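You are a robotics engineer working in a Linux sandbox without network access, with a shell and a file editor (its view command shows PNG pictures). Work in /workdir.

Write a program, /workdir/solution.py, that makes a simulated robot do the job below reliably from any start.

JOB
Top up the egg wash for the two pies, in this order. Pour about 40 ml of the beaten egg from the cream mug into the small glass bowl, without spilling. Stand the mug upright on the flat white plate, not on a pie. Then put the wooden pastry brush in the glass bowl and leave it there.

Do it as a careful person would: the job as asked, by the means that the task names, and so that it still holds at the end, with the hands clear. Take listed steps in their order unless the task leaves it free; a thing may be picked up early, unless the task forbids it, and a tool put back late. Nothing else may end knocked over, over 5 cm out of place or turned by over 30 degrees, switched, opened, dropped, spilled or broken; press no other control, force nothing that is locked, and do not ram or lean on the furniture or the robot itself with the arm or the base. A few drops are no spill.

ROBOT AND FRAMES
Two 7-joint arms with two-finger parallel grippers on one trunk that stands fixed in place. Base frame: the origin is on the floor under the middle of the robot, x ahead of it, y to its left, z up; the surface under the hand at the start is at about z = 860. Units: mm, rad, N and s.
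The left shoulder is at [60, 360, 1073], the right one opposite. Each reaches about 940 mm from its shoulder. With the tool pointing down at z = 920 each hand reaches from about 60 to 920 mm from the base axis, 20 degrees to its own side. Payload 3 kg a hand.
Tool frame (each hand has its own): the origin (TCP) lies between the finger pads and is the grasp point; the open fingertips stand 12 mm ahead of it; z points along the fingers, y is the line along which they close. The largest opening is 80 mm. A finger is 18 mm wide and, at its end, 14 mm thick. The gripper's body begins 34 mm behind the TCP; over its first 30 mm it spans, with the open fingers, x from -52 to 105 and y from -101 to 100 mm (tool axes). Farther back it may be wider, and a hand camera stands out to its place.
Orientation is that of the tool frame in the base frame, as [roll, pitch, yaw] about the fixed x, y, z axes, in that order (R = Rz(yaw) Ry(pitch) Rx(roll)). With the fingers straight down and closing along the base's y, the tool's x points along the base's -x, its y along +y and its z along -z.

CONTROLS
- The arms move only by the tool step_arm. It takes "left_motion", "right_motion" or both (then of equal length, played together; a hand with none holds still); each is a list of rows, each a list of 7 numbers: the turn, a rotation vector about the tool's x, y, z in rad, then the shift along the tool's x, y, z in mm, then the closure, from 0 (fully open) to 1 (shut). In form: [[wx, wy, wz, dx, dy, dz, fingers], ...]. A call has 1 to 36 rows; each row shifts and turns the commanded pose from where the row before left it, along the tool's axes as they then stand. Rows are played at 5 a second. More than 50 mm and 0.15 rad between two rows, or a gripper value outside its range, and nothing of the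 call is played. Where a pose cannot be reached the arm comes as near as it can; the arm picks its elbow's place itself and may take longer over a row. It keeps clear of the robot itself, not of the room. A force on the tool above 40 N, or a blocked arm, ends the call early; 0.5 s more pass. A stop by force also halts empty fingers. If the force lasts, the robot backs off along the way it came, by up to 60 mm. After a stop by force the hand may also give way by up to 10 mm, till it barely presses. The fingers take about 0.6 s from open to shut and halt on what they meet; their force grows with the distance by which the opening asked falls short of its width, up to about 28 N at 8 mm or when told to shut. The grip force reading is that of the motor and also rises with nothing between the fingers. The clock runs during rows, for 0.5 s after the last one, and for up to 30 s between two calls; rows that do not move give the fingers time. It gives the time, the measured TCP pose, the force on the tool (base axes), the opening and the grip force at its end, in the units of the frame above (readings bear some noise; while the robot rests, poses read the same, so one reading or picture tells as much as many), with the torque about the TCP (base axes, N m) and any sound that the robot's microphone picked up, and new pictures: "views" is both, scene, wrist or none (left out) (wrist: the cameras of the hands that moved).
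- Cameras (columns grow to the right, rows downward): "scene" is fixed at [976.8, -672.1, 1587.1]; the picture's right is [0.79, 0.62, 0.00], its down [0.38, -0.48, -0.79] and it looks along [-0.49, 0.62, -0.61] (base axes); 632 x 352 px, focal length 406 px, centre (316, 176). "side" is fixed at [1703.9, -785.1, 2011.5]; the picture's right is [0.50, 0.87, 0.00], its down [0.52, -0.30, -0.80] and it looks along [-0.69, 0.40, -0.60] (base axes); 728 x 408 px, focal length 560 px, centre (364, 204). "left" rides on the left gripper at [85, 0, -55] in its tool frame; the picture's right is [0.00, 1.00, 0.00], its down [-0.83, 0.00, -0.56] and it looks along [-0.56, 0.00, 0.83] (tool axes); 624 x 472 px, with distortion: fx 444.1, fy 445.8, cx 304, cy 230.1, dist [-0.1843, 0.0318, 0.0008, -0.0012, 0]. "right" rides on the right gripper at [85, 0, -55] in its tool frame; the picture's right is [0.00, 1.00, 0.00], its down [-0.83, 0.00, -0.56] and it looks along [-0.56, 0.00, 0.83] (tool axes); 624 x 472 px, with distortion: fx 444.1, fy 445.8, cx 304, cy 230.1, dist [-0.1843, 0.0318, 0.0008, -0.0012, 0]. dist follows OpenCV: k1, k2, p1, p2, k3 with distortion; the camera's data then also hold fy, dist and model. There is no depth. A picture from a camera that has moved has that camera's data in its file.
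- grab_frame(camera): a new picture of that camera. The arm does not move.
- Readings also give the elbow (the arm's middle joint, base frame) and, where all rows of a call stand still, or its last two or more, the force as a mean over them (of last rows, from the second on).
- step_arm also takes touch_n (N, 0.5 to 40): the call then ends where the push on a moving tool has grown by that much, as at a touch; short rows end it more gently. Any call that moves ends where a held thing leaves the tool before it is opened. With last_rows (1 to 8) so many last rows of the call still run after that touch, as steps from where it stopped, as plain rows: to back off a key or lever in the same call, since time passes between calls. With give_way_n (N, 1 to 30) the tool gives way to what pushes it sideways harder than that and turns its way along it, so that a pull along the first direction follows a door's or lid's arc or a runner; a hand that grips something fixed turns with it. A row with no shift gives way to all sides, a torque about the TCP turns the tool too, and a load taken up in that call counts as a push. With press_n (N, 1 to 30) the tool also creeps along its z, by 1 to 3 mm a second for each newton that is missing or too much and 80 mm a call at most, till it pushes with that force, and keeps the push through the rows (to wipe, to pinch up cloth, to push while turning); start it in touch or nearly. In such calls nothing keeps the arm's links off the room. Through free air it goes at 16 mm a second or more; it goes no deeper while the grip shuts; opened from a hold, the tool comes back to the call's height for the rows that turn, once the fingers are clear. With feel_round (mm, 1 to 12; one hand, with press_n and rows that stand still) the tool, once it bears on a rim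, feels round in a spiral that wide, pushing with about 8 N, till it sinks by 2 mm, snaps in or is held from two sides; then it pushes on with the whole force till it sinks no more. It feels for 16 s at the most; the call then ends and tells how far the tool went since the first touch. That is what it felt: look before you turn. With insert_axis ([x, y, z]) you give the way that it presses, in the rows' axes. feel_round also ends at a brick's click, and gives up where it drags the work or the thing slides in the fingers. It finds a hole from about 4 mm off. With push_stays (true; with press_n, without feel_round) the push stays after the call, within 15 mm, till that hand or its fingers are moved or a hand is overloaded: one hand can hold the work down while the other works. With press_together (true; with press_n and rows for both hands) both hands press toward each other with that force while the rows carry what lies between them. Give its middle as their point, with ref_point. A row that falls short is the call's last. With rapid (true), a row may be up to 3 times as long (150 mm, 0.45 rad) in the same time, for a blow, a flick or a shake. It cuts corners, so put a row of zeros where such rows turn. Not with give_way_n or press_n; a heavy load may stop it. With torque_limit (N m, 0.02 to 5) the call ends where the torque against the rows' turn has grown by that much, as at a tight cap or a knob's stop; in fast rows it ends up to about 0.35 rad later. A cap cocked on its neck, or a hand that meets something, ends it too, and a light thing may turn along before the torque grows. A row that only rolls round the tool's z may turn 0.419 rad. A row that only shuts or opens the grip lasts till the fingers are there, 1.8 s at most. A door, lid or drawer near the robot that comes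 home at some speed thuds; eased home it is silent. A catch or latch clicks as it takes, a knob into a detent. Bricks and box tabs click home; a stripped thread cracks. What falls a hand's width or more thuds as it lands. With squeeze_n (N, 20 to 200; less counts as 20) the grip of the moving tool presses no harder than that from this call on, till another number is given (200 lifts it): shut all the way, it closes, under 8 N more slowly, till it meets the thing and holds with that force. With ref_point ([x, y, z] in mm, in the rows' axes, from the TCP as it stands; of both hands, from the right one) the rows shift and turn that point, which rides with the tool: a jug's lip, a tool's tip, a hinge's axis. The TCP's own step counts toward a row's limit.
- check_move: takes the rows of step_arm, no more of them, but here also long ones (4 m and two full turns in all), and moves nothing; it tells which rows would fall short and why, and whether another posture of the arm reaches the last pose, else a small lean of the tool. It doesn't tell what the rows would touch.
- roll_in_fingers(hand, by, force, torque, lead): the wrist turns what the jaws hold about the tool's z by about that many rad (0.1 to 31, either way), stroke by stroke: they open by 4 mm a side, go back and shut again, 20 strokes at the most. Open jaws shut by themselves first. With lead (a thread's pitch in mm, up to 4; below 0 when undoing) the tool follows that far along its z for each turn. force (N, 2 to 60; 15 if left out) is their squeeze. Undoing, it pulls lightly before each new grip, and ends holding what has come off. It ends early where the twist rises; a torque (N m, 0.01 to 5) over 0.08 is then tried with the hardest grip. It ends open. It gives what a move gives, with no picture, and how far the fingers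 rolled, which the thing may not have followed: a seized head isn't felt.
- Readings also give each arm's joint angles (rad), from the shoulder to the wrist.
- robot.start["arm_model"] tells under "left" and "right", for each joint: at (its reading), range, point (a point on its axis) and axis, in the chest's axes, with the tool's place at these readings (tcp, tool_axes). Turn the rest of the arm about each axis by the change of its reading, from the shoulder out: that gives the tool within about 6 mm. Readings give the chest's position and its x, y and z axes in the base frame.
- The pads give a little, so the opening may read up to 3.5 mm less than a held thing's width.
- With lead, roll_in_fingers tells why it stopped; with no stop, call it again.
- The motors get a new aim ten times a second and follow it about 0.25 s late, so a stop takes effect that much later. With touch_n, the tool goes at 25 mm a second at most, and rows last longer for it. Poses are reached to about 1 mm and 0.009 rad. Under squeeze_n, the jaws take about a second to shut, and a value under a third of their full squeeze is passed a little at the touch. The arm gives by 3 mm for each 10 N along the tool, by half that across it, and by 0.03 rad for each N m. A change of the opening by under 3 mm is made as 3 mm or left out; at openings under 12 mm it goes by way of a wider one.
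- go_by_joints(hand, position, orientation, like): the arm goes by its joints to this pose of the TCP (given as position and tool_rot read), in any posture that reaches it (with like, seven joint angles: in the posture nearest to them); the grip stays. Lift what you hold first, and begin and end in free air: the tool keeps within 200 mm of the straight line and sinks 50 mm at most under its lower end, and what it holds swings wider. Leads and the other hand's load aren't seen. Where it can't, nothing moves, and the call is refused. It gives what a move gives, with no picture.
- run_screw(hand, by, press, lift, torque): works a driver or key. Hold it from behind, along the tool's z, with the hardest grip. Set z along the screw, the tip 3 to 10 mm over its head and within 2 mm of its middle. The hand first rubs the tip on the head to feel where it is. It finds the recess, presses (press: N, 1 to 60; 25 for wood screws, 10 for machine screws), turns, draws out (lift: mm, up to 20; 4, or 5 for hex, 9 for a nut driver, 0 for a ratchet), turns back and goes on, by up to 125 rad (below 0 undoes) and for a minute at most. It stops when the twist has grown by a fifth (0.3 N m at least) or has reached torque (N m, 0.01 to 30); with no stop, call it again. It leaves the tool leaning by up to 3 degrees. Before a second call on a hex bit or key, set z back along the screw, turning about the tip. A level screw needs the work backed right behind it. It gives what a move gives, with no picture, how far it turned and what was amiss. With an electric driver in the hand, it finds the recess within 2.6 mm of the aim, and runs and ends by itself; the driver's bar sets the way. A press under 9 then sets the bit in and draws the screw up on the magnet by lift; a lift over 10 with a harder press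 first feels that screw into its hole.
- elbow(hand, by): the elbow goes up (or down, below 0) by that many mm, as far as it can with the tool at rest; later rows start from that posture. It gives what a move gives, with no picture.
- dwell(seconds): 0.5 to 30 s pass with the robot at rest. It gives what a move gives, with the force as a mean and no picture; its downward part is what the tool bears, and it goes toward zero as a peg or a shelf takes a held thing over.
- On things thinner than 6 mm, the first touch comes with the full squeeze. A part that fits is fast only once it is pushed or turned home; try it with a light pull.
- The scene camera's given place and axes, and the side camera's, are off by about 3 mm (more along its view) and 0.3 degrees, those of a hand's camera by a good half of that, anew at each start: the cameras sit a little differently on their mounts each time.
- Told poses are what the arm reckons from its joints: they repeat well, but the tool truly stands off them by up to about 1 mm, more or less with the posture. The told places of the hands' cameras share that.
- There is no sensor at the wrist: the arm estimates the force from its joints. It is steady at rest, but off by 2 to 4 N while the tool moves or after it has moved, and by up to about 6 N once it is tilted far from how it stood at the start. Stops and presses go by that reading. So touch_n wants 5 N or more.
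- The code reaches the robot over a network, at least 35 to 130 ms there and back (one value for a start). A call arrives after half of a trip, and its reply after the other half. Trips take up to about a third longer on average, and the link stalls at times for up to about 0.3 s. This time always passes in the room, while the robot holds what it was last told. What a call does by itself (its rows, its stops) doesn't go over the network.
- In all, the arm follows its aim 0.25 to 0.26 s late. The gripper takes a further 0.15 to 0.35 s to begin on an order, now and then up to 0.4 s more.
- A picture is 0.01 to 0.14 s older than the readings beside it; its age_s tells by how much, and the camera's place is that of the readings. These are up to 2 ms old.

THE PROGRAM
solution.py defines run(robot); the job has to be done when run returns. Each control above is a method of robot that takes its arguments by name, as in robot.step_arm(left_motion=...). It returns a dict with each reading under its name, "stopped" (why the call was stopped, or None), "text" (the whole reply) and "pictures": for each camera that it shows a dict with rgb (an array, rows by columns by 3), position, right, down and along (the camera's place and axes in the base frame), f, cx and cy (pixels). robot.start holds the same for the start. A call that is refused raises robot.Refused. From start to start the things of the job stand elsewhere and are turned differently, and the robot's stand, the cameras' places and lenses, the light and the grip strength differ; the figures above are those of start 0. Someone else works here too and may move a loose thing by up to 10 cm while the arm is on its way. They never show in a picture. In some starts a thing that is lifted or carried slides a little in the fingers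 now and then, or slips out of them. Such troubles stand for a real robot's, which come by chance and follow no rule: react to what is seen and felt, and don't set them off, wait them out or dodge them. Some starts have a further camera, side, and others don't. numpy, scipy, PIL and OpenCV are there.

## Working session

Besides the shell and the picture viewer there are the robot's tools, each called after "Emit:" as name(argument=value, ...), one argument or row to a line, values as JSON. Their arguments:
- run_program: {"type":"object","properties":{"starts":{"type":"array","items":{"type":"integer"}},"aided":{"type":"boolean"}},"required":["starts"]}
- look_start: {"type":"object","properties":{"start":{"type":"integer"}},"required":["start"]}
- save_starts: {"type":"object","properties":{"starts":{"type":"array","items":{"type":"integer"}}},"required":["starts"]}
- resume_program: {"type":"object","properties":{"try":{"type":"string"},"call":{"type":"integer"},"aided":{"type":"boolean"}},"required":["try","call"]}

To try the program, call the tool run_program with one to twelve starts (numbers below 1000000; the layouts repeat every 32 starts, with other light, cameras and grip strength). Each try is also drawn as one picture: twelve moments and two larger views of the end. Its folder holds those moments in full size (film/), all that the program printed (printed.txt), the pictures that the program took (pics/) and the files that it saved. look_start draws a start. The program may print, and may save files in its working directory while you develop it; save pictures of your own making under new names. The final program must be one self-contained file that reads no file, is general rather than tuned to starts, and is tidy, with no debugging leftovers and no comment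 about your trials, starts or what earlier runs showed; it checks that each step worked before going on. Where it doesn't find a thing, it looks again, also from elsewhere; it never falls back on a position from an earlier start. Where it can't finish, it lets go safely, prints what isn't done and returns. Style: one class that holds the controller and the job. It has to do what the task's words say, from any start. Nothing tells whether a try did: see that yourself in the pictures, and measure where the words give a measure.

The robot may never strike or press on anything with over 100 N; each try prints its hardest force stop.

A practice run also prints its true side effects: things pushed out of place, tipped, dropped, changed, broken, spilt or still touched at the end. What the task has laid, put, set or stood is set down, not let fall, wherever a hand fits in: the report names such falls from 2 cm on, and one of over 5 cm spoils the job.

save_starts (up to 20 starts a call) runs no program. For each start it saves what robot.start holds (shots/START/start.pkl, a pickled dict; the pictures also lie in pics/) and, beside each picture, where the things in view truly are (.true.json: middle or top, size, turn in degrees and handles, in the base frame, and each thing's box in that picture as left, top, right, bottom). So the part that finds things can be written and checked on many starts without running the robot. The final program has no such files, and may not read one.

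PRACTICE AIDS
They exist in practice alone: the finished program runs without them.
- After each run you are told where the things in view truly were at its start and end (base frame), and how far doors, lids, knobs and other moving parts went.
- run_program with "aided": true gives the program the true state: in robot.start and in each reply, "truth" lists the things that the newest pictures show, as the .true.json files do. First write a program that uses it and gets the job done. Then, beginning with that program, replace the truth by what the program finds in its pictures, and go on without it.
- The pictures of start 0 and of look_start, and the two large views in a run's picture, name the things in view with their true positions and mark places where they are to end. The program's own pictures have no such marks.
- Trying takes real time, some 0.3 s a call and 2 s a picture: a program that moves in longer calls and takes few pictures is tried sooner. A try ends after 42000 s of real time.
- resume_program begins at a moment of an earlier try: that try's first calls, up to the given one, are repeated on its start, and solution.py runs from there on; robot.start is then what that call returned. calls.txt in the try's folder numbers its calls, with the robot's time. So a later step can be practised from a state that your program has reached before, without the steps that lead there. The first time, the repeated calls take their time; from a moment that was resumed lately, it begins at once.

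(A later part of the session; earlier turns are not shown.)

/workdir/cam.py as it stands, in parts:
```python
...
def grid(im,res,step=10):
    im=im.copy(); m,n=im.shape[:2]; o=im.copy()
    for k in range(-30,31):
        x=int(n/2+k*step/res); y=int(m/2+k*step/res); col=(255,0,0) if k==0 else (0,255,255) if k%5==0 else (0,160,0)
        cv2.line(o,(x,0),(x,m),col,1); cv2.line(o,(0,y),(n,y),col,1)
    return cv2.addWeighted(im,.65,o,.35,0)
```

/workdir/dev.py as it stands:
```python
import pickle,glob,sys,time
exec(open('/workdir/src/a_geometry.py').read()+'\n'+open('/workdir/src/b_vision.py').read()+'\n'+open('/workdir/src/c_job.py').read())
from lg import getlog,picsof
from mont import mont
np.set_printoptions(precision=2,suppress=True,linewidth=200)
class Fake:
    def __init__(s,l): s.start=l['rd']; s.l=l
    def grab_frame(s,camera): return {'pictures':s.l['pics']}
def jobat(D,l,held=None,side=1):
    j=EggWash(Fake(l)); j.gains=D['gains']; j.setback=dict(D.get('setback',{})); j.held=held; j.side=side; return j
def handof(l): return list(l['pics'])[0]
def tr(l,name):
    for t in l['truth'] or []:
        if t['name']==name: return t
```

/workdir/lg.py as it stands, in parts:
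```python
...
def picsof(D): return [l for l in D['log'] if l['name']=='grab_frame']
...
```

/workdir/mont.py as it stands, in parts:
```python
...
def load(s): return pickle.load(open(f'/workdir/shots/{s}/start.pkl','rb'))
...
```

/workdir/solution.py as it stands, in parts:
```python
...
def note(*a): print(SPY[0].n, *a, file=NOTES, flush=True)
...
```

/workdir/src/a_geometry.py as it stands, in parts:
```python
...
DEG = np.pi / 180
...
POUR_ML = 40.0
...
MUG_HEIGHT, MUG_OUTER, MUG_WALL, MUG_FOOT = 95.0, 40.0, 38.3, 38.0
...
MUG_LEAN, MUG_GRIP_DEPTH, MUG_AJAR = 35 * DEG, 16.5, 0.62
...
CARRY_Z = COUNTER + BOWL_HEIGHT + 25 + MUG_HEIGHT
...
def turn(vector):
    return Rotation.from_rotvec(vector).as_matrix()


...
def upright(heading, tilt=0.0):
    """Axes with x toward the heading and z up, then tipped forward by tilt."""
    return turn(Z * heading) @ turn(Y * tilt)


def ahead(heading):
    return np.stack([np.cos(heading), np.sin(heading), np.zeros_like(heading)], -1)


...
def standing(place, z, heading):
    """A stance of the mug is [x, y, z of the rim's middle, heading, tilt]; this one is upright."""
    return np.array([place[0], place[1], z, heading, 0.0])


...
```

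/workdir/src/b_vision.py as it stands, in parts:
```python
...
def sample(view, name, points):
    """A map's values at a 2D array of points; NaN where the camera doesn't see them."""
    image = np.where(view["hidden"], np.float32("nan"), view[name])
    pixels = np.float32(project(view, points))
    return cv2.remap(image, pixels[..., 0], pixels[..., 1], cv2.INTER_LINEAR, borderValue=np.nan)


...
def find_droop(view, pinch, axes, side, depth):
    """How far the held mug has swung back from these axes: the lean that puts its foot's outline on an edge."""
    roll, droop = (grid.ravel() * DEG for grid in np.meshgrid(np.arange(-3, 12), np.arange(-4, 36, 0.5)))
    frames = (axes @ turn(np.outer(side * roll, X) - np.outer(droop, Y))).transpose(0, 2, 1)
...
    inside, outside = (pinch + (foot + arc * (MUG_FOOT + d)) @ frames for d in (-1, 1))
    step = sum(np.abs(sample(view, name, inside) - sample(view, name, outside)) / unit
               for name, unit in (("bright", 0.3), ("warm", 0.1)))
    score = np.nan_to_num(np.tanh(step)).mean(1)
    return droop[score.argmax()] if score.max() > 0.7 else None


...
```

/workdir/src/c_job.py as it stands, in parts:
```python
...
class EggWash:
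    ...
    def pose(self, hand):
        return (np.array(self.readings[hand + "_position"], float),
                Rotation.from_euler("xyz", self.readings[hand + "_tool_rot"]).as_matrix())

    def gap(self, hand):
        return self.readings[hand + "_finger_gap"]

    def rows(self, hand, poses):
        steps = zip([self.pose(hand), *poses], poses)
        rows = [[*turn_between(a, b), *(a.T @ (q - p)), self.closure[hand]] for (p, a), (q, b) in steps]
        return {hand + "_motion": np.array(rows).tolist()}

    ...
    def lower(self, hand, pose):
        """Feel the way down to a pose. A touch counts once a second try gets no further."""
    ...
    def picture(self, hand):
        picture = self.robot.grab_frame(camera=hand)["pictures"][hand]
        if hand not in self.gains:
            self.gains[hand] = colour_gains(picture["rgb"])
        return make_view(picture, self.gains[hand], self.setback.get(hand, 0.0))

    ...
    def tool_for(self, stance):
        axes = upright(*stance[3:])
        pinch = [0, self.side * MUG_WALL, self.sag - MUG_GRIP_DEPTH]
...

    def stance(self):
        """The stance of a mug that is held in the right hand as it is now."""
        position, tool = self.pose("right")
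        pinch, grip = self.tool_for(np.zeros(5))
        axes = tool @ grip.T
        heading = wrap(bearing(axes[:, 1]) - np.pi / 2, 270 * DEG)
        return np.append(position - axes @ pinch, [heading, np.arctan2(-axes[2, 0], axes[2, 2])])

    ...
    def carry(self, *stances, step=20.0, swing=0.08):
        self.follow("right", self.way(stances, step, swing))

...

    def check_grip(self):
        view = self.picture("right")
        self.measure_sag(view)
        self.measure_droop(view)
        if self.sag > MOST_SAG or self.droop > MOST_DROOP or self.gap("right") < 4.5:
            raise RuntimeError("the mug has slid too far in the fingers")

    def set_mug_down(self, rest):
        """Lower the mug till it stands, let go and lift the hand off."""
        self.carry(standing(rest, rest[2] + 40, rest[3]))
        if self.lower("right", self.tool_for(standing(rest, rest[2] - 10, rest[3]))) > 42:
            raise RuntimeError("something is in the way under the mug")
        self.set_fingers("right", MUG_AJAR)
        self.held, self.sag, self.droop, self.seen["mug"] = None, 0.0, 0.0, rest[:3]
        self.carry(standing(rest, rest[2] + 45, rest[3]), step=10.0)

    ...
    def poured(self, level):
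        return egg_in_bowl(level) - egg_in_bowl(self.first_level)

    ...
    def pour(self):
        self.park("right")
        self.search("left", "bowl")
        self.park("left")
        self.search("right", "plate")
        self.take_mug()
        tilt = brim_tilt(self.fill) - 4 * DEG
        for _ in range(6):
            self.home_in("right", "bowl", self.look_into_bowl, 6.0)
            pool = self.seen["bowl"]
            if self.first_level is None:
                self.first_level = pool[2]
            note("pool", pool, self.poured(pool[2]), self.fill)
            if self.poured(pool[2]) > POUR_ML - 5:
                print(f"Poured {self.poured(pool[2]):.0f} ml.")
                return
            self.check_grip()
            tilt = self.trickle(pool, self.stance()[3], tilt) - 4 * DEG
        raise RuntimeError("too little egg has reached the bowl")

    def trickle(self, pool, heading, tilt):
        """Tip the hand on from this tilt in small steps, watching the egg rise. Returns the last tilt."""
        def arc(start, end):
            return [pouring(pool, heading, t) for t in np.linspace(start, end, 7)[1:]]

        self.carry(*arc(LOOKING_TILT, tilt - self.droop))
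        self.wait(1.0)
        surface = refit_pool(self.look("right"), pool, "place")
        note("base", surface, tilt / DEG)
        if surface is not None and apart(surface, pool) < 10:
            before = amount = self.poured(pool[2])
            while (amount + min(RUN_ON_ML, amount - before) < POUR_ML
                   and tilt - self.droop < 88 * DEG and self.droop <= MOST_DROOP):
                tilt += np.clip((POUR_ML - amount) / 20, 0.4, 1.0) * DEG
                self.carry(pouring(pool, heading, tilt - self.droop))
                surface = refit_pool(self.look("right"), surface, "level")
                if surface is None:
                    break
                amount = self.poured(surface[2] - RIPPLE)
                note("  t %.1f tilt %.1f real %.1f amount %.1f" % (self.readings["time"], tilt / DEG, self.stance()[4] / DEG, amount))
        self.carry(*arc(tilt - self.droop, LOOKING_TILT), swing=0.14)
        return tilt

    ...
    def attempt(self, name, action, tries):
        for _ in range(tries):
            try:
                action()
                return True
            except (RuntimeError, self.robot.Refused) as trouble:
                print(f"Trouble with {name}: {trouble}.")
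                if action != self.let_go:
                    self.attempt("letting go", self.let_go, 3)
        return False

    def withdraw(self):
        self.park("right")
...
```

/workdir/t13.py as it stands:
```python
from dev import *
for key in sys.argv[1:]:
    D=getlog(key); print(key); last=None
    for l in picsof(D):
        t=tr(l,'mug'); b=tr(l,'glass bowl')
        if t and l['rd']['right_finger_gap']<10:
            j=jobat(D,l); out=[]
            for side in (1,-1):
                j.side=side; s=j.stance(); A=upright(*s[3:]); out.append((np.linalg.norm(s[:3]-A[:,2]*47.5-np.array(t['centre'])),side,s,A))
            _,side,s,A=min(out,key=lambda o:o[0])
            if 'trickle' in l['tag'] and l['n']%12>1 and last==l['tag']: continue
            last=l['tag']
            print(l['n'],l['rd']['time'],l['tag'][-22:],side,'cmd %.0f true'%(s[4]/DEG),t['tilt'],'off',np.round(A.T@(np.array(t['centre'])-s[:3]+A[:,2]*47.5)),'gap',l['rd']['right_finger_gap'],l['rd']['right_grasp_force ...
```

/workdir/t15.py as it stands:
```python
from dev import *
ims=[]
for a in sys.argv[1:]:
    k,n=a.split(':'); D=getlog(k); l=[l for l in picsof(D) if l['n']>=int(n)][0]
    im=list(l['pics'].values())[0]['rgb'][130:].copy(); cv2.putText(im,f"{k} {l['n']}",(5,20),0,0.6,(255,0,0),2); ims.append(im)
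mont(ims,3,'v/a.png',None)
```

```bash
cd /workdir && python ev.py 030 | grep -v "rim\|setback" | cut -c1-140; grep -v "  t " runs/030_start59/notes.txt | cut -c1-110 | head -40; python t13.py 030_start59 | cut -c1-110;  grep "  t \|base\|pool" runs/030_start52/notes.txt | cut -c1-80
```

```text
== runs/030_start52
  slide 99 stand_mug/home_in/look mug [ 0.65 -1.65  7.3 ] 3 6.1
   29 pool [473.8 167.  880.6] 0.0 86.39175789898292 
   83 pool [473.8 167.1 888.7] 44.50739399999787 86.39175789898292  tilt 79.5 real 83.4 amount 39.2
== runs/030_start53
  slide 27 pour/home_in/look mug [-0.87  1.79  5.74] 9 5.8
  slide 31 pour/trickle/look mug [14.42 -0.51  8.48] 31 5.2
  slide 70 pour/take_mug/check_grip mug [-2.95  1.2   7.59] 5 5.8
   27 pool [468.4 117.  880.9] 0.0 88.10460828292803 
   36 pool [468.9 117.6 881.3] 2.141204000000063 88.10460828292803 
   74 pool [468.5 117.  880.9] 0.08915399999992091 89.29692758514142 
   127 pool [468.5 117.  887.8] 37.1269939999985 89.29692758514142  tilt 79.8 real 75.4 amount 37.7
== runs/030_start54
   27 pool [421.1 118.9 880.7] 0.0 88.32811229113229 
   72 pool [421.2 118.9 888.3] 40.98076999999839 88.32811229113229  tilt 75.5 real 75.6 amount 40.4
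== runs/030_start55
   28 pool [421.5 118.1 880.8] 0.0 108.31136815301439 
   69 pool [421.7 117.7 887.9] 38.59907999999839 108.31136815301439  tilt 71.0 real 71.1 amount 36.6
== runs/030_start56
   28 pool [423.4 114.6 880.8] 0.0 108.98809252381389 
   69 pool [423.2 114.9 888.4] 41.7589959999984 108.98809252381389  tilt 70.6 real 70.4 amount 39.3
== runs/030_start57
   27 pool [421.4  67.8 880.9] 0.0 86.61509911547331 
   72 pool [421.5  67.6 887.9] 38.15156999999827 86.61509911547331  tilt 76.1 real 71.1 amount 37.6
== runs/030_start58
  slide 77 stand_mug/home_in/look mug [-0.72  1.73  6.33] 3 6.1
   28 pool [420.1  66.3 880.8] 0.0 98.11022351534905 
   73 pool [420.   66.3 887.9] 38.380867999998586 98.11022351534905  tilt 74.5 real 70.1 amount 37.8
== runs/030_start59
  slide 47 pour/take_mug/check_grip mug [-10.02  -5.33  25.6 ] 9 5.0
  slide 84 pour/take_mug/check_grip mug [-10.22  -2.7   21.35] 7 5.0
  slide 88 pour/home_in/look mug [1.51 0.28 7.36] 14 3.6
   51 pool [419.9  66.6 880.8] 0.0 100.65613975310434 
   88 pool [419.9  66.7 880.8] 0.0 104.33038624410234 
   125 pool [419.7  66.5 880.9] 0.17865599999984105 104.63058163118652 
   164 pool [419.9  66.8 887.7] 37.05066599999858 104.63058163118652  tilt 70.6 real 70.7 amount 36.2
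== runs/030_start60
  slide 28 pour/home_in/look mug [-3.42 -0.21 10.67] 10 6.2
   28 pool [471.9 166.6 880.8] 0.0 110.4173947181216 
   82 pool [472.2 166.9 888.2] 40.14986399999841 110.4173947181216  tilt 75.7 real 67.8 amount 38.4
== runs/030_start61
   28 pool [422.3 168.1 880.8] 0.0 91.90738659517886 
   73 pool [422.3 168.2 888. ] 38.974355999998245 91.90738659517886  tilt 75.1 real 69.8 amount 36.7
== runs/030_start62
  slide 38 pour/trickle/look mug [-1.22  1.98  5.54] 56 5.9
   28 pool [419.6 117.9 880.8] 0.0 91.01203364024568 
   81 pool [419.8 118.  888.1] 39.27283999999796 91.01203364024568  tilt 79.4 real 74.2 amount 38.4
== runs/030_start63
   28 pool [422.1 118.1 880.7] 0.0 101.40548883303835 
   71 pool [422.2 118.  888.5] 42.59720999999837 101.40548883303835  tilt 72.4 real 72.3 amount 38.8
14 setback -3.5390953599403048
21 inside 0.196 6.2
45 inside 0.209 6.2
47 rim None 0.0 0.0
47 droop 10.5
51 pool [419.9  66.6 880.8] 0.0 100.65613975310434
52 rim [  1.2   2.4 -23.5] 0.0 10.5
82 inside 0.193 6.2
84 rim None 0.0 0.0
84 droop 9.0
88 droop 13.5
88 pool [419.9  66.7 880.8] 0.0 104.33038624410234
89 rim None 0.0 13.5
119 inside 0.202 6.2
121 rim None 0.0 0.0
125 pool [419.7  66.5 880.9] 0.17865599999984105 104.63058163118652
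126 rim [ 0.6  1.2 -1.3] 0.0 0.0
129 base [419.   66.4 880.9] 56.84930797656133
164 pool [419.9  66.8 887.7] 37.05066599999858 104.63058163118652
169 rim [ 0.7  0.2 -2.5] 0.0 0.0
177 end [ 766.5 -255.5  961.5] [ 762.9 -261.1  880. ] [ 762.8 -261.4  961.5    6.6    0. ]
190 brush gap 11.6 [319.8 -26.5 873.5] [-0.6, 0.4, -1.3]
193 bowl [422.   67.2 887.7]
195 short 0.5038475772934135 [-2.8, -2.3, -1.6]
201 leaning [np.float64(1.5707963267948966), np.float64(1.6057029118347832)]
030_start59
21 22.2 pour/take_mug 1 cmd -0 true 1 off [  1. -15.  -0.] gap 6.2 40.6 [421.0, 67.0]
45 50.1 pour/take_mug 1 cmd 0 true 0 off [  1. -16.  -1.] gap 6.2 40.8 [421.0, 67.0]
47 52.4 ur/take_mug/check_grip 1 cmd -0 true 9 off [  7.  -9. -28.] gap 5.0 40.8 [421.0, 67.0]
51 61.7 pour/home_in/look 1 cmd 26 true 19 off [  6. -13. -27.] gap 3.6 40.8 [421.0, 67.0]
52 61.7 pour/check_grip 1 cmd 26 true 19 off [  6. -13. -27.] gap 3.6 40.8 [421.0, 67.0]
82 106.9 pour/take_mug 1 cmd 0 true 0 off [  0. -16.  -1.] gap 6.2 40.9 [421.0, 67.0]
84 109.2 ur/take_mug/check_grip 1 cmd 0 true 7 off [  4. -12. -24.] gap 5.0 40.8 [421.0, 67.0]
88 118.7 pour/home_in/look 1 cmd 24 true 14 off [ 10. -13. -29.] gap 3.6 41.0 [421.0, 67.0]
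89 118.7 pour/check_grip 1 cmd 24 true 14 off [  9. -13. -28.] gap 3.6 41.0 [421.0, 67.0]
119 162.2 pour/take_mug 1 cmd -0 true 0 off [ -0. -15.   0.] gap 6.2 41.0 [421.0, 67.0]
121 164.5 ur/take_mug/check_grip 1 cmd 0 true 3 off [ -0. -14.  -3.] gap 6.0 41.1 [421.0, 67.0]
125 174.0 pour/home_in/look 1 cmd 15 true 15 off [  0. -14.  -2.] gap 6.0 40.9 [421.0, 67.0]
126 174.0 pour/check_grip 1 cmd 15 true 15 off [  0. -14.  -2.] gap 6.0 40.9 [421.0, 67.0]
129 179.1 pour/trickle/look 1 cmd 57 true 56 off [ -0. -15.  -2.] gap 6.0 41.5 [421.0, 67.0]
133 180.8 pour/trickle/look 1 cmd 59 true 58 off [  0. -15.  -2.] gap 6.0 40.8 [421.0, 67.0]
145 186.1 pour/trickle/look 1 cmd 65 true 64 off [  0. -14.  -1.] gap 6.0 41.0 [421.0, 67.0]
157 191.3 pour/trickle/look 1 cmd 70 true 69 off [ -0. -14.  -2.] gap 6.0 41.0 [421.0, 67.0]
164 197.6 pour/home_in/look 1 cmd 15 true 15 off [  1. -14.  -2.] gap 6.0 40.6 [421.0, 67.0]
168 205.3 stand_mug/home_in/look 1 cmd -0 true 3 off [  1. -15.  -3.] gap 6.0 40.9 [421.0, 67.0]
169 205.3 stand_mug 1 cmd -0 true 3 off [  1. -16.  -3.] gap 6.0 40.9 [421.0, 67.0]
29 pool [473.8 167.  880.6] 0.0 86.39175789898292
33 base [472.8 167.3 880.6] 60.10769969873401
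35   t 41.7 tilt 61.1 real 62.9 amount -5.3
37   t 42.5 tilt 62.1 real 54.2 amount -7.1
39   t 43.4 tilt 63.1 real 65.4 amount -6.8
41   t 44.2 tilt 64.1 real 66.7 amount -7.4
43   t 45.0 tilt 65.1 real 67.6 amount -8.4
45   t 45.9 tilt 66.1 real 68.7 amount -6.9
47   t 46.7 tilt 67.1 real 69.5 amount -6.3
49   t 47.5 tilt 68.1 real 70.9 amount -3.8
51   t 48.4 tilt 69.1 real 71.5 amount -4.9
53   t 49.4 tilt 70.1 real 72.6 amount 2.4
55   t 50.3 tilt 71.1 real 73.3 amount 1.7
57   t 51.1 tilt 72.1 real 74.5 amount 3.3
59   t 52.0 tilt 73.1 real 65.3 amount 8.5
61   t 52.8 tilt 74.1 real 66.0 amount 13.4
63   t 53.6 tilt 75.1 real 67.3 amount 16.5
65   t 54.5 tilt 76.1 real 79.9 amount 19.9
67   t 55.3 tilt 77.1 real 81.4 amount 25.8
69   t 56.3 tilt 77.8 real 81.7 amount 30.2
71   t 57.2 tilt 78.3 real 82.3 amount 33.4
73   t 58.0 tilt 78.7 real 82.6 amount 34.4
75   t 59.0 tilt 79.1 real 83.2 amount 35.3
77   t 59.8 tilt 79.5 real 83.4 amount 39.2
83 pool [473.8 167.1 888.7] 44.50739399999787 86.39175789898292
```

View /workdir/runs/030_start59/film.png

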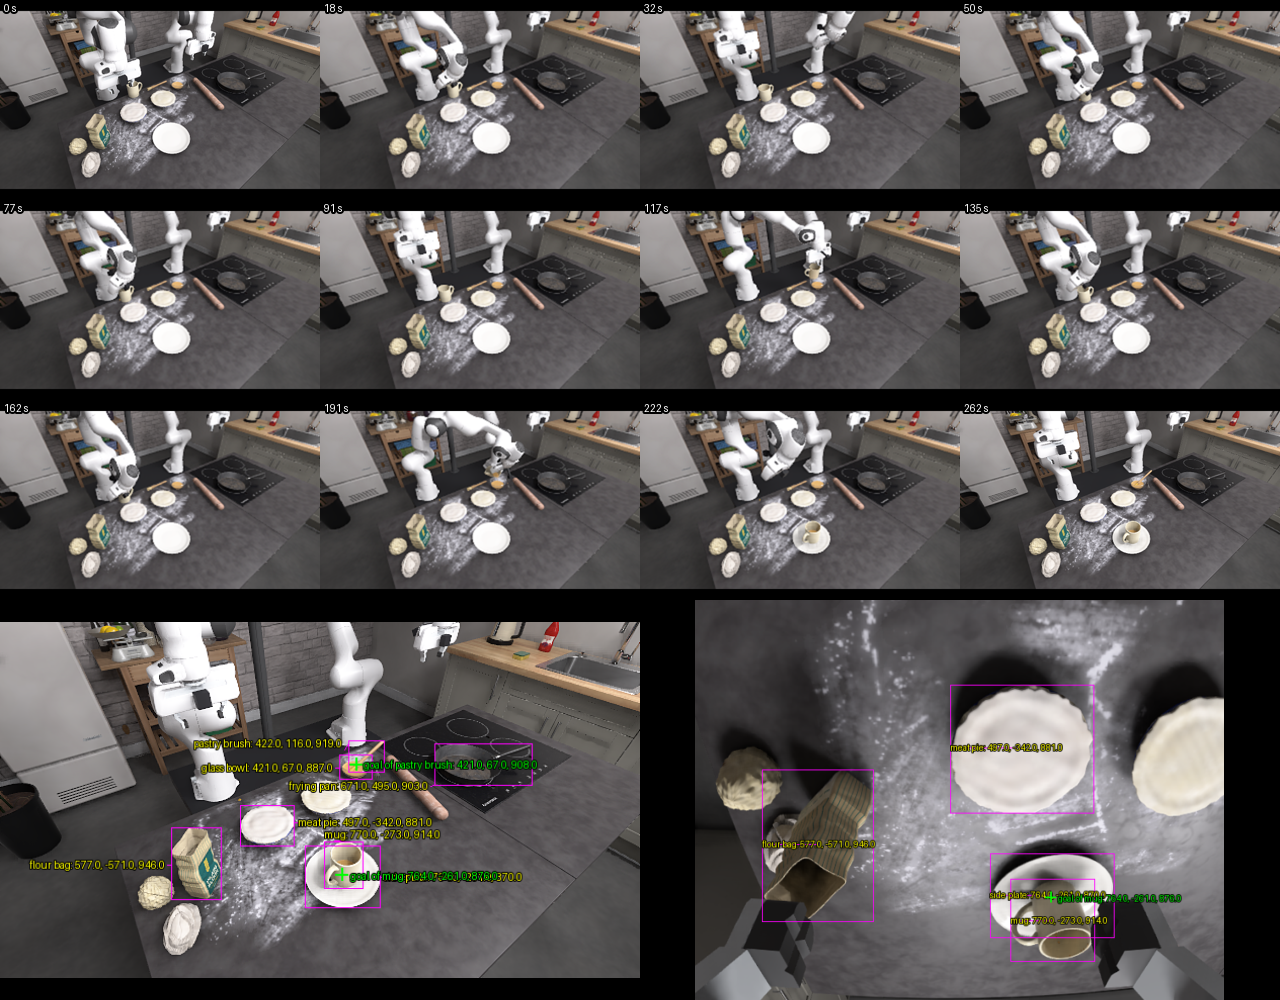

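```bash
cd /workdir && python t13.py 030_start52 030_start53 | cut -c1-110; grep "droop\|rim" runs/030_start52/notes.txt runs/030_start53/notes.txt | cut -d: -f2; python t15.py 030_start59:47 030_start59:84 030_start59:89 030_start59:121 030_start52:35 030_start52:37
```

```text
030_start52
21 22.4 pour/take_mug 1 cmd -0 true 0 off [  3. -16.  -0.] gap 6.5 44.2 [471.0, 167.0]
23 24.7 ur/take_mug/check_grip 1 cmd 0 true 2 off [  2. -14.  -2.] gap 6.1 44.0 [471.0, 167.0]
29 35.6 pour/home_in/look 1 cmd 15 true 11 off [  4. -15.  -3.] gap 6.1 44.6 [471.0, 167.0]
30 35.6 pour/check_grip 1 cmd 15 true 11 off [  4. -15.  -3.] gap 6.1 44.6 [471.0, 167.0]
33 40.8 pour/trickle/look 1 cmd 60 true 56 off [  3. -15.  -3.] gap 6.1 43.8 [471.0, 167.0]
37 42.5 pour/trickle/look 1 cmd 62 true 58 off [  4. -15.  -4.] gap 6.1 44.2 [471.0, 167.0]
49 47.5 pour/trickle/look 1 cmd 68 true 65 off [  4. -15.  -4.] gap 6.1 44.1 [471.0, 167.0]
61 52.8 pour/trickle/look 1 cmd 74 true 70 off [  4. -15.  -3.] gap 6.1 44.2 [471.0, 167.0]
73 58.0 pour/trickle/look 1 cmd 79 true 75 off [  4. -15.  -2.] gap 6.1 43.8 [471.0, 167.0]
83 65.4 pour/home_in/look 1 cmd 10 true 7 off [  4. -15.  -3.] gap 6.1 43.9 [471.0, 167.0]
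99 73.5 stand_mug/home_in/look 1 cmd 8 true 3 off [  7. -14.  -6.] gap 6.1 44.6 [471.0, 167.0]
100 73.5 stand_mug 1 cmd 8 true 3 off [  7. -15.  -6.] gap 6.1 44.6 [471.0, 167.0]
030_start53
21 24.1 pour/take_mug -1 cmd 0 true 0 off [-1. 16. -1.] gap 6.2 20.9 [471.0, 117.0]
23 26.3 ur/take_mug/check_grip -1 cmd 0 true 3 off [-1. 14. -3.] gap 6.0 21.1 [471.0, 117.0]
27 33.6 pour/home_in/look -1 cmd 15 true 9 off [ 2. 14. -7.] gap 5.8 21.2 [471.0, 117.0]
28 33.6 pour/check_grip -1 cmd 15 true 9 off [ 2. 14. -7.] gap 5.8 21.2 [471.0, 117.0]
31 38.8 pour/trickle/look -1 cmd 60 true 31 off [18. 15. -5.] gap 5.2 21.2 [471.0, 117.0]
36 43.5 pour/home_in/look -1 cmd 44 true 15 off [19. 14. -5.] gap 5.2 21.0 [471.0, 117.0]
37 43.5 pour/check_grip -1 cmd 44 true 15 off [19. 14. -5.] gap 5.2 21.0 [471.0, 117.0]
68 87.0 pour/take_mug -1 cmd -0 true 0 off [-1. 16.  1.] gap 6.2 20.8 [471.0, 117.0]
70 89.4 ur/take_mug/check_grip -1 cmd 0 true 5 off [ 1. 14. -7.] gap 5.8 21.4 [471.0, 117.0]
74 96.9 pour/home_in/look -1 cmd 19 true 14 off [ 1. 13. -7.] gap 5.8 21.1 [471.0, 117.0]
75 96.9 pour/check_grip -1 cmd 19 true 14 off [ 1. 13. -7.] gap 5.8 21.1 [471.0, 117.0]
78 101.9 pour/trickle/look -1 cmd 60 true 55 off [ 0. 14. -6.] gap 5.8 21.0 [471.0, 117.0]
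84 104.5 pour/trickle/look -1 cmd 63 true 58 off [ 1. 13. -6.] gap 5.8 20.9 [471.0, 117.0]
96 109.7 pour/trickle/look -1 cmd 69 true 64 off [ 1. 15. -6.] gap 5.8 21.7 [471.0, 117.0]
108 114.9 pour/trickle/look -1 cmd 74 true 69 off [ 1. 14. -7.] gap 5.8 20.3 [471.0, 117.0]
120 120.1 pour/trickle/look -1 cmd 80 true 74 off [ 1. 14. -6.] gap 5.8 20.8 [471.0, 117.0]
127 126.6 pour/home_in/look -1 cmd 19 true 14 off [ 1. 14. -6.] gap 5.8 20.8 [471.0, 117.0]
131 134.9 stand_mug/home_in/look -1 cmd 4 true 3 off [ 3. 14. -8.] gap 5.8 20.5 [471.0, 117.0]
132 134.9 stand_mug -1 cmd 4 true 2 off [ 3. 14. -8.] gap 5.8 20.5 [471.0, 117.0]
23 rim [4.2 2.7 1. ] 0.0 0.0
29 droop 7.499999999999999
30 rim [ 5.1  1.9 -2.9] 0.0 7.499999999999999
35 droop -2.0
37 droop 8.0
39 droop -2.5
59 droop 8.0
65 droop -4.0
83 droop 8.0
100 rim [ 2.   1.3 -6.7] 0.0 8.0
23 rim [-1.   1.1 -1.6] 0.0 0.0
27 droop 6.0
28 rim [-1.2 -1.  -1.3] 0.0 6.0
31 droop 29.000000000000004
37 rim [-0.1 -0.1 -4.8] 0.0 29.000000000000004
70 rim [-1.9 -0.5 -0.4] 0.0 0.0
70 droop 4.5
75 rim [-1.1 -1.5 -3.3] 0.0 4.5
132 rim [-0.3 -0.7 -1.9] 3.298763793300602 4.5
```

View /workdir/v/a.png

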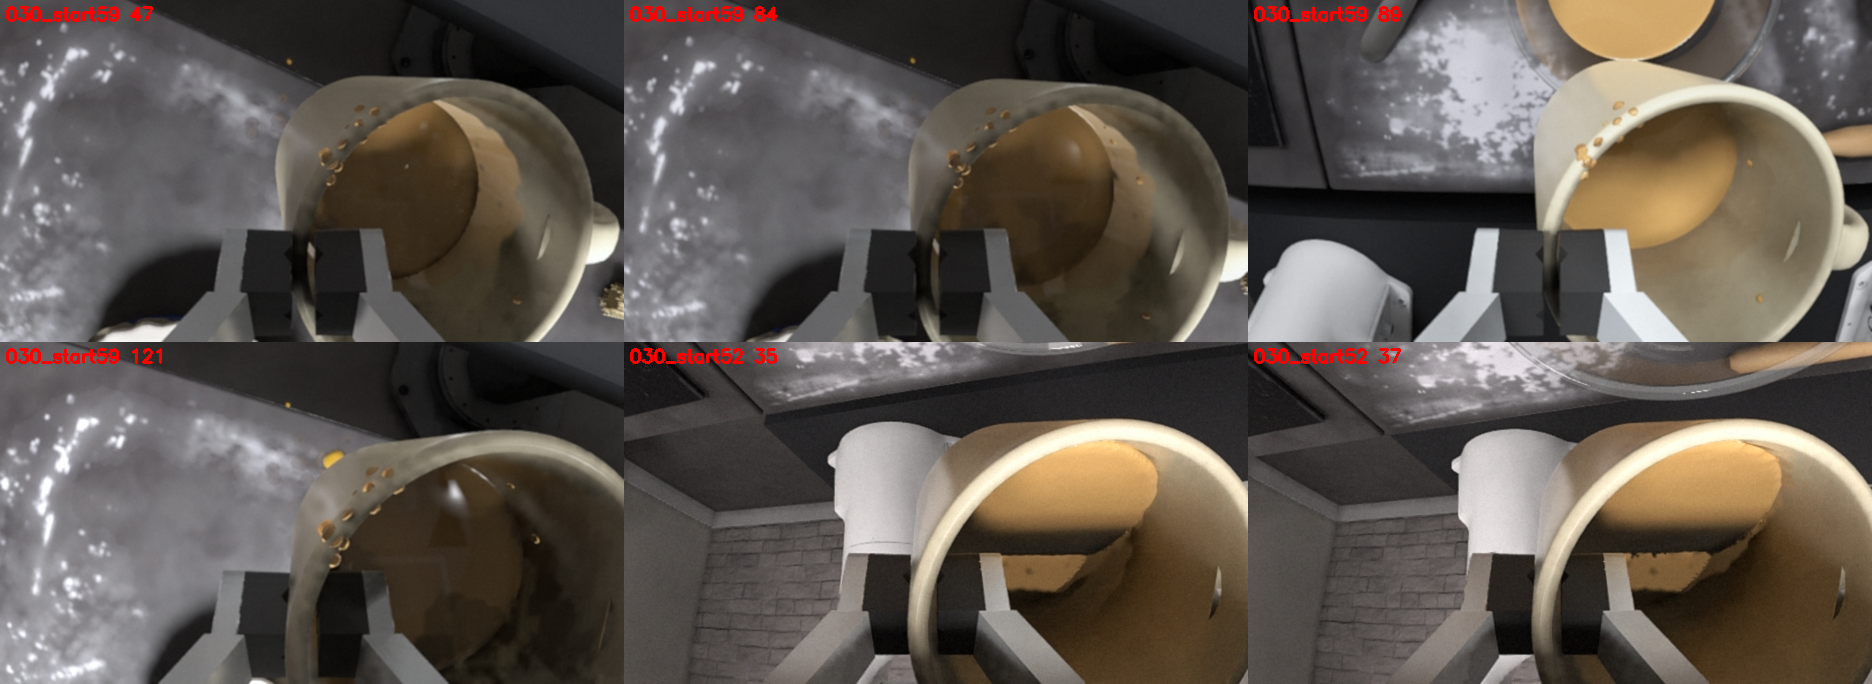

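```bash
cd /workdir && cat > t20.py <<'EOF'
from dev import *
from multiprocessing import Pool
def fd(view, pinch, axes, side, depth, lo):
    roll, droop = (grid.ravel() * DEG for grid in np.meshgrid(np.arange(lo[1], 12), np.arange(lo[0], 36, 0.5)))
    frames = (axes @ turn(np.outer(side * roll, X) - np.outer(droop, Y))).transpose(0, 2, 1)
    foot, arc = np.array([0, -side * MUG_WALL, depth - MUG_HEIGHT]), ahead(side * np.arange(10, 76, 5) * DEG)
    inside, outside = (pinch + (foot + arc * (MUG_FOOT + d)) @ frames for d in (-1, 1))
    step = sum(np.abs(sample(view, name, inside) - sample(view, name, outside)) / unit for name, unit in (("bright", 0.3), ("warm", 0.1)))
    score = np.nan_to_num(np.tanh(step)).mean(1)
    return droop[score.argmax()]/DEG if score.max() > 0.7 else np.nan
G=[(-4,-3),(0,-3),(0,0),(-1,1)]
def one(run):
    D=pickle.load(open(run+'/log.pkl','rb')); rows=[]; side=None; gaps=[]
    for l in picsof(D):
        t=tr(l,'mug')
        if not(t and 2.5<l['rd']['right_finger_gap']<10 and handof(l)=='right'): continue
        if l['tag'].endswith('take_mug'): side=None
        j=jobat(D,l)
        if side is None:
            out=[]
            for sd in (1,-1):
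                j.side=sd; s=j.stance(); A=upright(*s[3:]); out.append((np.linalg.norm(s[:3]-A[:,2]*47.5-np.array(t['centre'])),sd))
            side=min(out)[1]
        j.side=side; s=j.stance(); A0=upright(*s[3:]); p,R=j.pose('right')
        off=A0.T@(np.array(t['centre'])-s[:3]+A0[:,2]*47.5)
        if 'check_grip' in l['tag']: gaps.append((l['rd']['right_finger_gap'],round(off[2])))
        if s[4]>50*DEG:
            v=j.picture('right')
            rows.append([fd(v,p,A0,side,MUG_GRIP_DEPTH,lo)-(s[4]/DEG-t['tilt']) for lo in G])
    return rows,gaps
if __name__=='__main__':
    runs=sorted(sum([glob.glob('runs/'+k) for k in sys.argv[1:]],[]))
    RR=Pool(2).map(one,runs); R=np.array(sum([r for r,_ in RR],[]))
    for g,e in zip(G,R.T): print(g,len(e),np.isnan(e).sum(),'mean %.1f sd %.1f'%(np.nanmean(e),np.nanstd(e)),'low',(e<-4).sum(),'high',(e>6).sum())
    print(sorted(set(sum([g for _,g in RR],[]))))
EOF
python t20.py '026_*' '027_*' '030_*'
```

```text
(-4, -3) 450 0 mean 1.5 sd 2.9 low 26 high 14
(0, -3) 450 2 mean 2.1 sd 1.8 low 0 high 14
(0, 0) 450 2 mean 2.1 sd 1.8 low 0 high 14
(-1, 1) 450 2 mean 2.1 sd 1.8 low 0 high 14
[(3.6, -28), (3.6, -27), (5.0, -28), (5.0, -24), (5.2, -5), (5.5, -5), (5.6, -6), (5.8, -7), (5.8, -2), (5.8, -1), (5.9, -5), (5.9, -4), (5.9, -3), (6.0, -9), (6.0, -3), (6.0, -2), (6.1, -10), (6.1, -7), (6.1, -4), (6.1, -3), (6.1, -2), (6.1, -1), (6.2, -11), (6.2, -3), (6.2, -2), (6.2, -1), (6.3, -5), (6.3, -2), (6.3, -1)]
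```

```bash
cd /workdir && python - <<'EOF'
def edit(p,pairs):
    s=open(p).read()
    for a,b in pairs:
        assert s.count(a)==1,(a,s.count(a))
        s=s.replace(a,b)
    open(p,'w').write(s)
edit('src/a_geometry.py',[("MOST_SAG, MOST_DROOP = 12.0, 17 * DEG  # beyond these the mug is put down and taken anew","MOST_SAG, MOST_DROOP, LEAST_GAP = 12.0, 17 * DEG, 5.3  # beyond these the mug is put down and taken anew")])
edit('src/b_vision.py',[("np.meshgrid(np.arange(-3, 12), np.arange(-4, 36, 0.5))","np.meshgrid(np.arange(12), np.arange(0, 36, 0.5))")])
edit('src/c_job.py',[
('''    def check_grip(self):
''','''    def grip_is_good(self):
        """The fingers close further once only their tips hold the wall."""
        return self.sag <= MOST_SAG and self.droop <= MOST_DROOP and self.gap("right") >= LEAST_GAP

    def check_grip(self):
'''),
('''        if self.sag > MOST_SAG or self.droop > MOST_DROOP or self.gap("right") < 4.5:''','''        if not self.grip_is_good():'''),
("and tilt - self.droop < 88 * DEG and self.droop <= MOST_DROOP):","and tilt - self.droop < 88 * DEG and self.grip_is_good()):"),
('''        self.carry(standing(rest, rest[2] + 40, rest[3]))
        if self.lower("right", self.tool_for(standing(rest, rest[2] - 10, rest[3]))) > 42:''',
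'''        self.carry(standing(rest, rest[2] + 45, rest[3]))
        margin = 10 + self.sag
        if self.lower("right", self.tool_for(standing(rest, rest[2] - margin, rest[3]))) > margin + 40:'''),
('''            if self.poured(pool[2]) > POUR_ML - 5:
                print(f"Poured {self.poured(pool[2]):.0f} ml.")
''','''            amount = self.poured(pool[2])
            if amount > POUR_ML - 5:
                print(f"Poured {amount:.0f} ml{', which is too much' if amount > POUR_ML + 10 else ''}.")
'''),
('''        for _ in range(tries):
            try:''','''        """Repeat an action until it works. After a failure the hands let go first."""
        for _ in range(tries):
            try:'''),
("except (RuntimeError, self.robot.Refused) as trouble:","except (RuntimeError, ValueError, self.robot.Refused) as trouble:"),
('''                    self.attempt("letting go", self.let_go, 3)
''','''                    self.attempt("letting go", self.let_go, 3)
                    if self.held:
                        break
'''),
])
EOF
cat > final.sh <<'EOF'
#!/bin/bash
cd /workdir
(cat src/a_geometry.py; echo; echo; cat src/b_vision.py; echo; echo; grep -v '^ *note(' src/c_job.py) > solution.py
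python -m py_compile solution.py; awk 'length>120{print FILENAME": "FNR" too long"}' solution.py; grep -n "note\|truth" solution.py
python - <<'P'
import re
s=open('/workdir/solution.py').read()
names=set(re.findall(r'\b[A-Z][A-Z_]+\b',s))|set(re.findall(r'def (\w+)',s))
print('used once:',[n for n in names if len(re.findall(r'\b'+n+r'\b',s))<2])
P
EOF
chmod +x final.sh; ./final.sh; sed -n '/^FINDERS/,$p' solution.py | sed -n '150,330p'
```

```text
used once: ['MORPH_CLOSE', 'INTER_LINEAR', '__init__']
                        return view
                    break
            else:
                if self.held:
                    raise RuntimeError(f"the {name} is gone from its place")
                self.search(hand, name)
        raise RuntimeError(f"the {name} can't be pinned down from close by")

    # The mug in the right hand

    def tool_for(self, stance):
        axes = upright(*stance[3:])
        pinch = [0, self.side * MUG_WALL, self.sag - MUG_GRIP_DEPTH]
        return stance[:3] + axes @ pinch, axes @ upright(np.pi, MUG_LEAN - self.droop) @ TOOL_DOWN

    def stance(self):
        """The stance of a mug that is held in the right hand as it is now."""
        position, tool = self.pose("right")
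        pinch, grip = self.tool_for(np.zeros(5))
        axes = tool @ grip.T
        heading = wrap(bearing(axes[:, 1]) - np.pi / 2, 270 * DEG)
        return np.append(position - axes @ pinch, [heading, np.arctan2(-axes[2, 0], axes[2, 2])])

    def way(self, stances, step, swing):
        """Tool poses along the way through these stances."""
        poses = []
        for start, end in zip([self.stance(), *stances], stances):
            change = end - start
            count = int(np.ceil(max(np.linalg.norm(change[:3]) / step, np.linalg.norm(change[3:]) / swing, 1)))
            poses += [self.tool_for(start + change * k / count) for k in range(1, count + 1)]
        return poses

    def can_carry(self, *stances):
        return self.reaches("right", self.way(stances, 150.0, 0.5))

    def carry(self, *stances, step=20.0, swing=0.08):
        self.follow("right", self.way(stances, step, swing))

    def choose_pinch(self, rim, handle):
        """Set the side to pinch and return the hand's heading, with the handle off the hand and the lip."""
        options = []
        for side in (1, -1):
            for offset in np.arange(55, 166, 11) * DEG:
                heading = wrap(handle + side * offset, 220 * DEG)
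                if abs(heading - 220 * DEG) <= 70 * DEG:
                    strain = abs(offset - 100 * DEG) + 0.4 * abs(heading - 225 * DEG)
                    options.append((side == self.poor_side, strain, side, heading))
        for *_, side, heading in sorted(options):
            self.side = side
            if self.can_carry(*[standing(rim, z, heading) for z in (CARRY_Z, rim[2], CARRY_Z)]):
                return heading
        raise RuntimeError("the mug is out of reach")

    def take_mug(self):
        self.search("right", "mug")
        view = self.home_in("right", "mug", lambda rim: self.move("right", camera_pose(rim, 190, 0, 0.3)), 8.0)
        rim = self.seen["mug"]
        if "right" not in self.setback:
            setback = find_setback(view, rim)
            if setback is None:
                raise RuntimeError("the mug's rim can't be made out")
            self.setback["right"] = setback
            view = self.look("right")
        handle, self.fill = find_handle(view, rim), find_mug_fill(view, rim)
        if handle is None or self.fill is None:
            raise RuntimeError("the mug's handle or filling can't be made out")
        heading = self.choose_pinch(rim, handle)
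        self.closure["right"] = MUG_AJAR
        self.carry(standing(rim, CARRY_Z, heading), step=30.0, swing=0.1)
        rim = find_mug(self.look("right"))
        if rim is None or apart(rim, self.seen["mug"]) > 10:
            raise RuntimeError("the mug is no longer under the hand")
        self.rest = standing(rim, rim[2], heading)
        self.carry(standing(rim, rim[2] + 38, heading))
        if self.lower("right", self.tool_for(self.rest)) > 4:
            raise RuntimeError("the fingers met something over the mug's wall")
        self.set_fingers("right", 1.0)
        inside = typical(self.picture("right"), "warm", rim, np.arange(10, 36, 5))
        if not (3 < self.gap("right") < 10 and inside > 0.08):
            raise RuntimeError("the fingers didn't close on the mug's wall")
        self.held = "mug"
        self.carry(standing(rim, CARRY_Z, heading), step=10.0)
        self.check_grip()

    def measure_sag(self, view):
        """See how far the mug has slid down, so that further moves allow for it."""
        stance = self.stance()
        axes = upright(*stance[3:])
        rim = refit_rim(view, stance[:3], axes, self.pose("right")[0])
        slide = 0.0 if rim is None else (stance[:3] - rim) @ axes[:, 2]
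        if abs(slide) > 3:
            self.sag = np.clip(self.sag + slide, 0, 35)

    def measure_droop(self, view):
        """See how far the mug has swung back, so that further moves allow for it."""
        axes = upright(*self.stance()[3:]) @ turn(Y * self.droop)
        droop = find_droop(view, self.pose("right")[0], axes, self.side, MUG_GRIP_DEPTH - self.sag)
        if droop is not None and abs(droop - self.droop) > 4 * DEG:
            self.droop = droop

    def grip_is_good(self):
        """The fingers close further once only their tips hold the wall."""
        return self.sag <= MOST_SAG and self.droop <= MOST_DROOP and self.gap("right") >= LEAST_GAP

    def check_grip(self):
        view = self.picture("right")
        self.measure_sag(view)
        self.measure_droop(view)
        if not self.grip_is_good():
            raise RuntimeError("the mug has slid too far in the fingers")

    def set_mug_down(self, rest):
        """Lower the mug till it stands, let go and lift the hand off."""
        self.carry(standing(rest, rest[2] + 45, rest[3]))
        margin = 10 + self.sag
        if self.lower("right", self.tool_for(standing(rest, rest[2] - margin, rest[3]))) > margin + 40:
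            raise RuntimeError("something is in the way under the mug")
        self.set_fingers("right", MUG_AJAR)
        self.held, self.sag, self.droop, self.seen["mug"] = None, 0.0, 0.0, rest[:3]
        self.carry(standing(rest, rest[2] + 45, rest[3]), step=10.0)

    # Step 1: pour

    def poured(self, level):
        return egg_in_bowl(level) - egg_in_bowl(self.first_level)

    def pouring_heading(self, pool):
        tilts = (LOOKING_TILT, 50 * DEG, 95 * DEG - self.droop)
        for heading in np.array([360, 345, 375, 330, 390, 315, 300]) * DEG:
            if self.can_carry(*[pouring(pool, heading, tilt) for tilt in tilts]):
                return heading
        self.poor_side = self.side
        raise RuntimeError("the bowl is out of reach")

    def look_into_bowl(self, pool):
        self.carry(pouring(pool, self.pouring_heading(pool), LOOKING_TILT))
        self.wait(1.0)

    def pour(self):
        self.park("right")
        self.search("left", "bowl")
        self.park("left")
        self.search("right", "plate")
        self.take_mug()
        tilt = brim_tilt(self.fill) - 4 * DEG
        for _ in range(6):
            self.home_in("right", "bowl", self.look_into_bowl, 6.0)
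            pool = self.seen["bowl"]
            if self.first_level is None:
                self.first_level = pool[2]
            amount = self.poured(pool[2])
            if amount > POUR_ML - 5:
                print(f"Poured {amount:.0f} ml{', which is too much' if amount > POUR_ML + 10 else ''}.")
                return
            self.check_grip()
            tilt = self.trickle(pool, self.stance()[3], tilt) - 4 * DEG
        raise RuntimeError("too little egg has reached the bowl")

    def trickle(self, pool, heading, tilt):
        """Tip the hand on from this tilt in small steps, watching the egg rise. Returns the last tilt."""
        def arc(start, end):
            return [pouring(pool, heading, t) for t in np.linspace(start, end, 7)[1:]]

        self.carry(*arc(LOOKING_TILT, tilt - self.droop))
        self.wait(1.0)
        surface = refit_pool(self.look("right"), pool, "place")
        if surface is not None and apart(surface, pool) < 10:
            before = amount = self.poured(pool[2])
            while (amount + min(RUN_ON_ML, amount - before) < POUR_ML
                   and tilt - self.droop < 88 * DEG and self.grip_is_good()):
                tilt += np.clip((POUR_ML - amount) / 20, 0.4, 1.0) * DEG
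                self.carry(pouring(pool, heading, tilt - self.droop))
                surface = refit_pool(self.look("right"), surface, "level")
                if surface is None:
                    break
                amount = self.poured(surface[2] - RIPPLE)
        self.carry(*arc(tilt - self.droop, LOOKING_TILT), swing=0.14)
        return tilt

    # Step 2: the mug onto the plate
```

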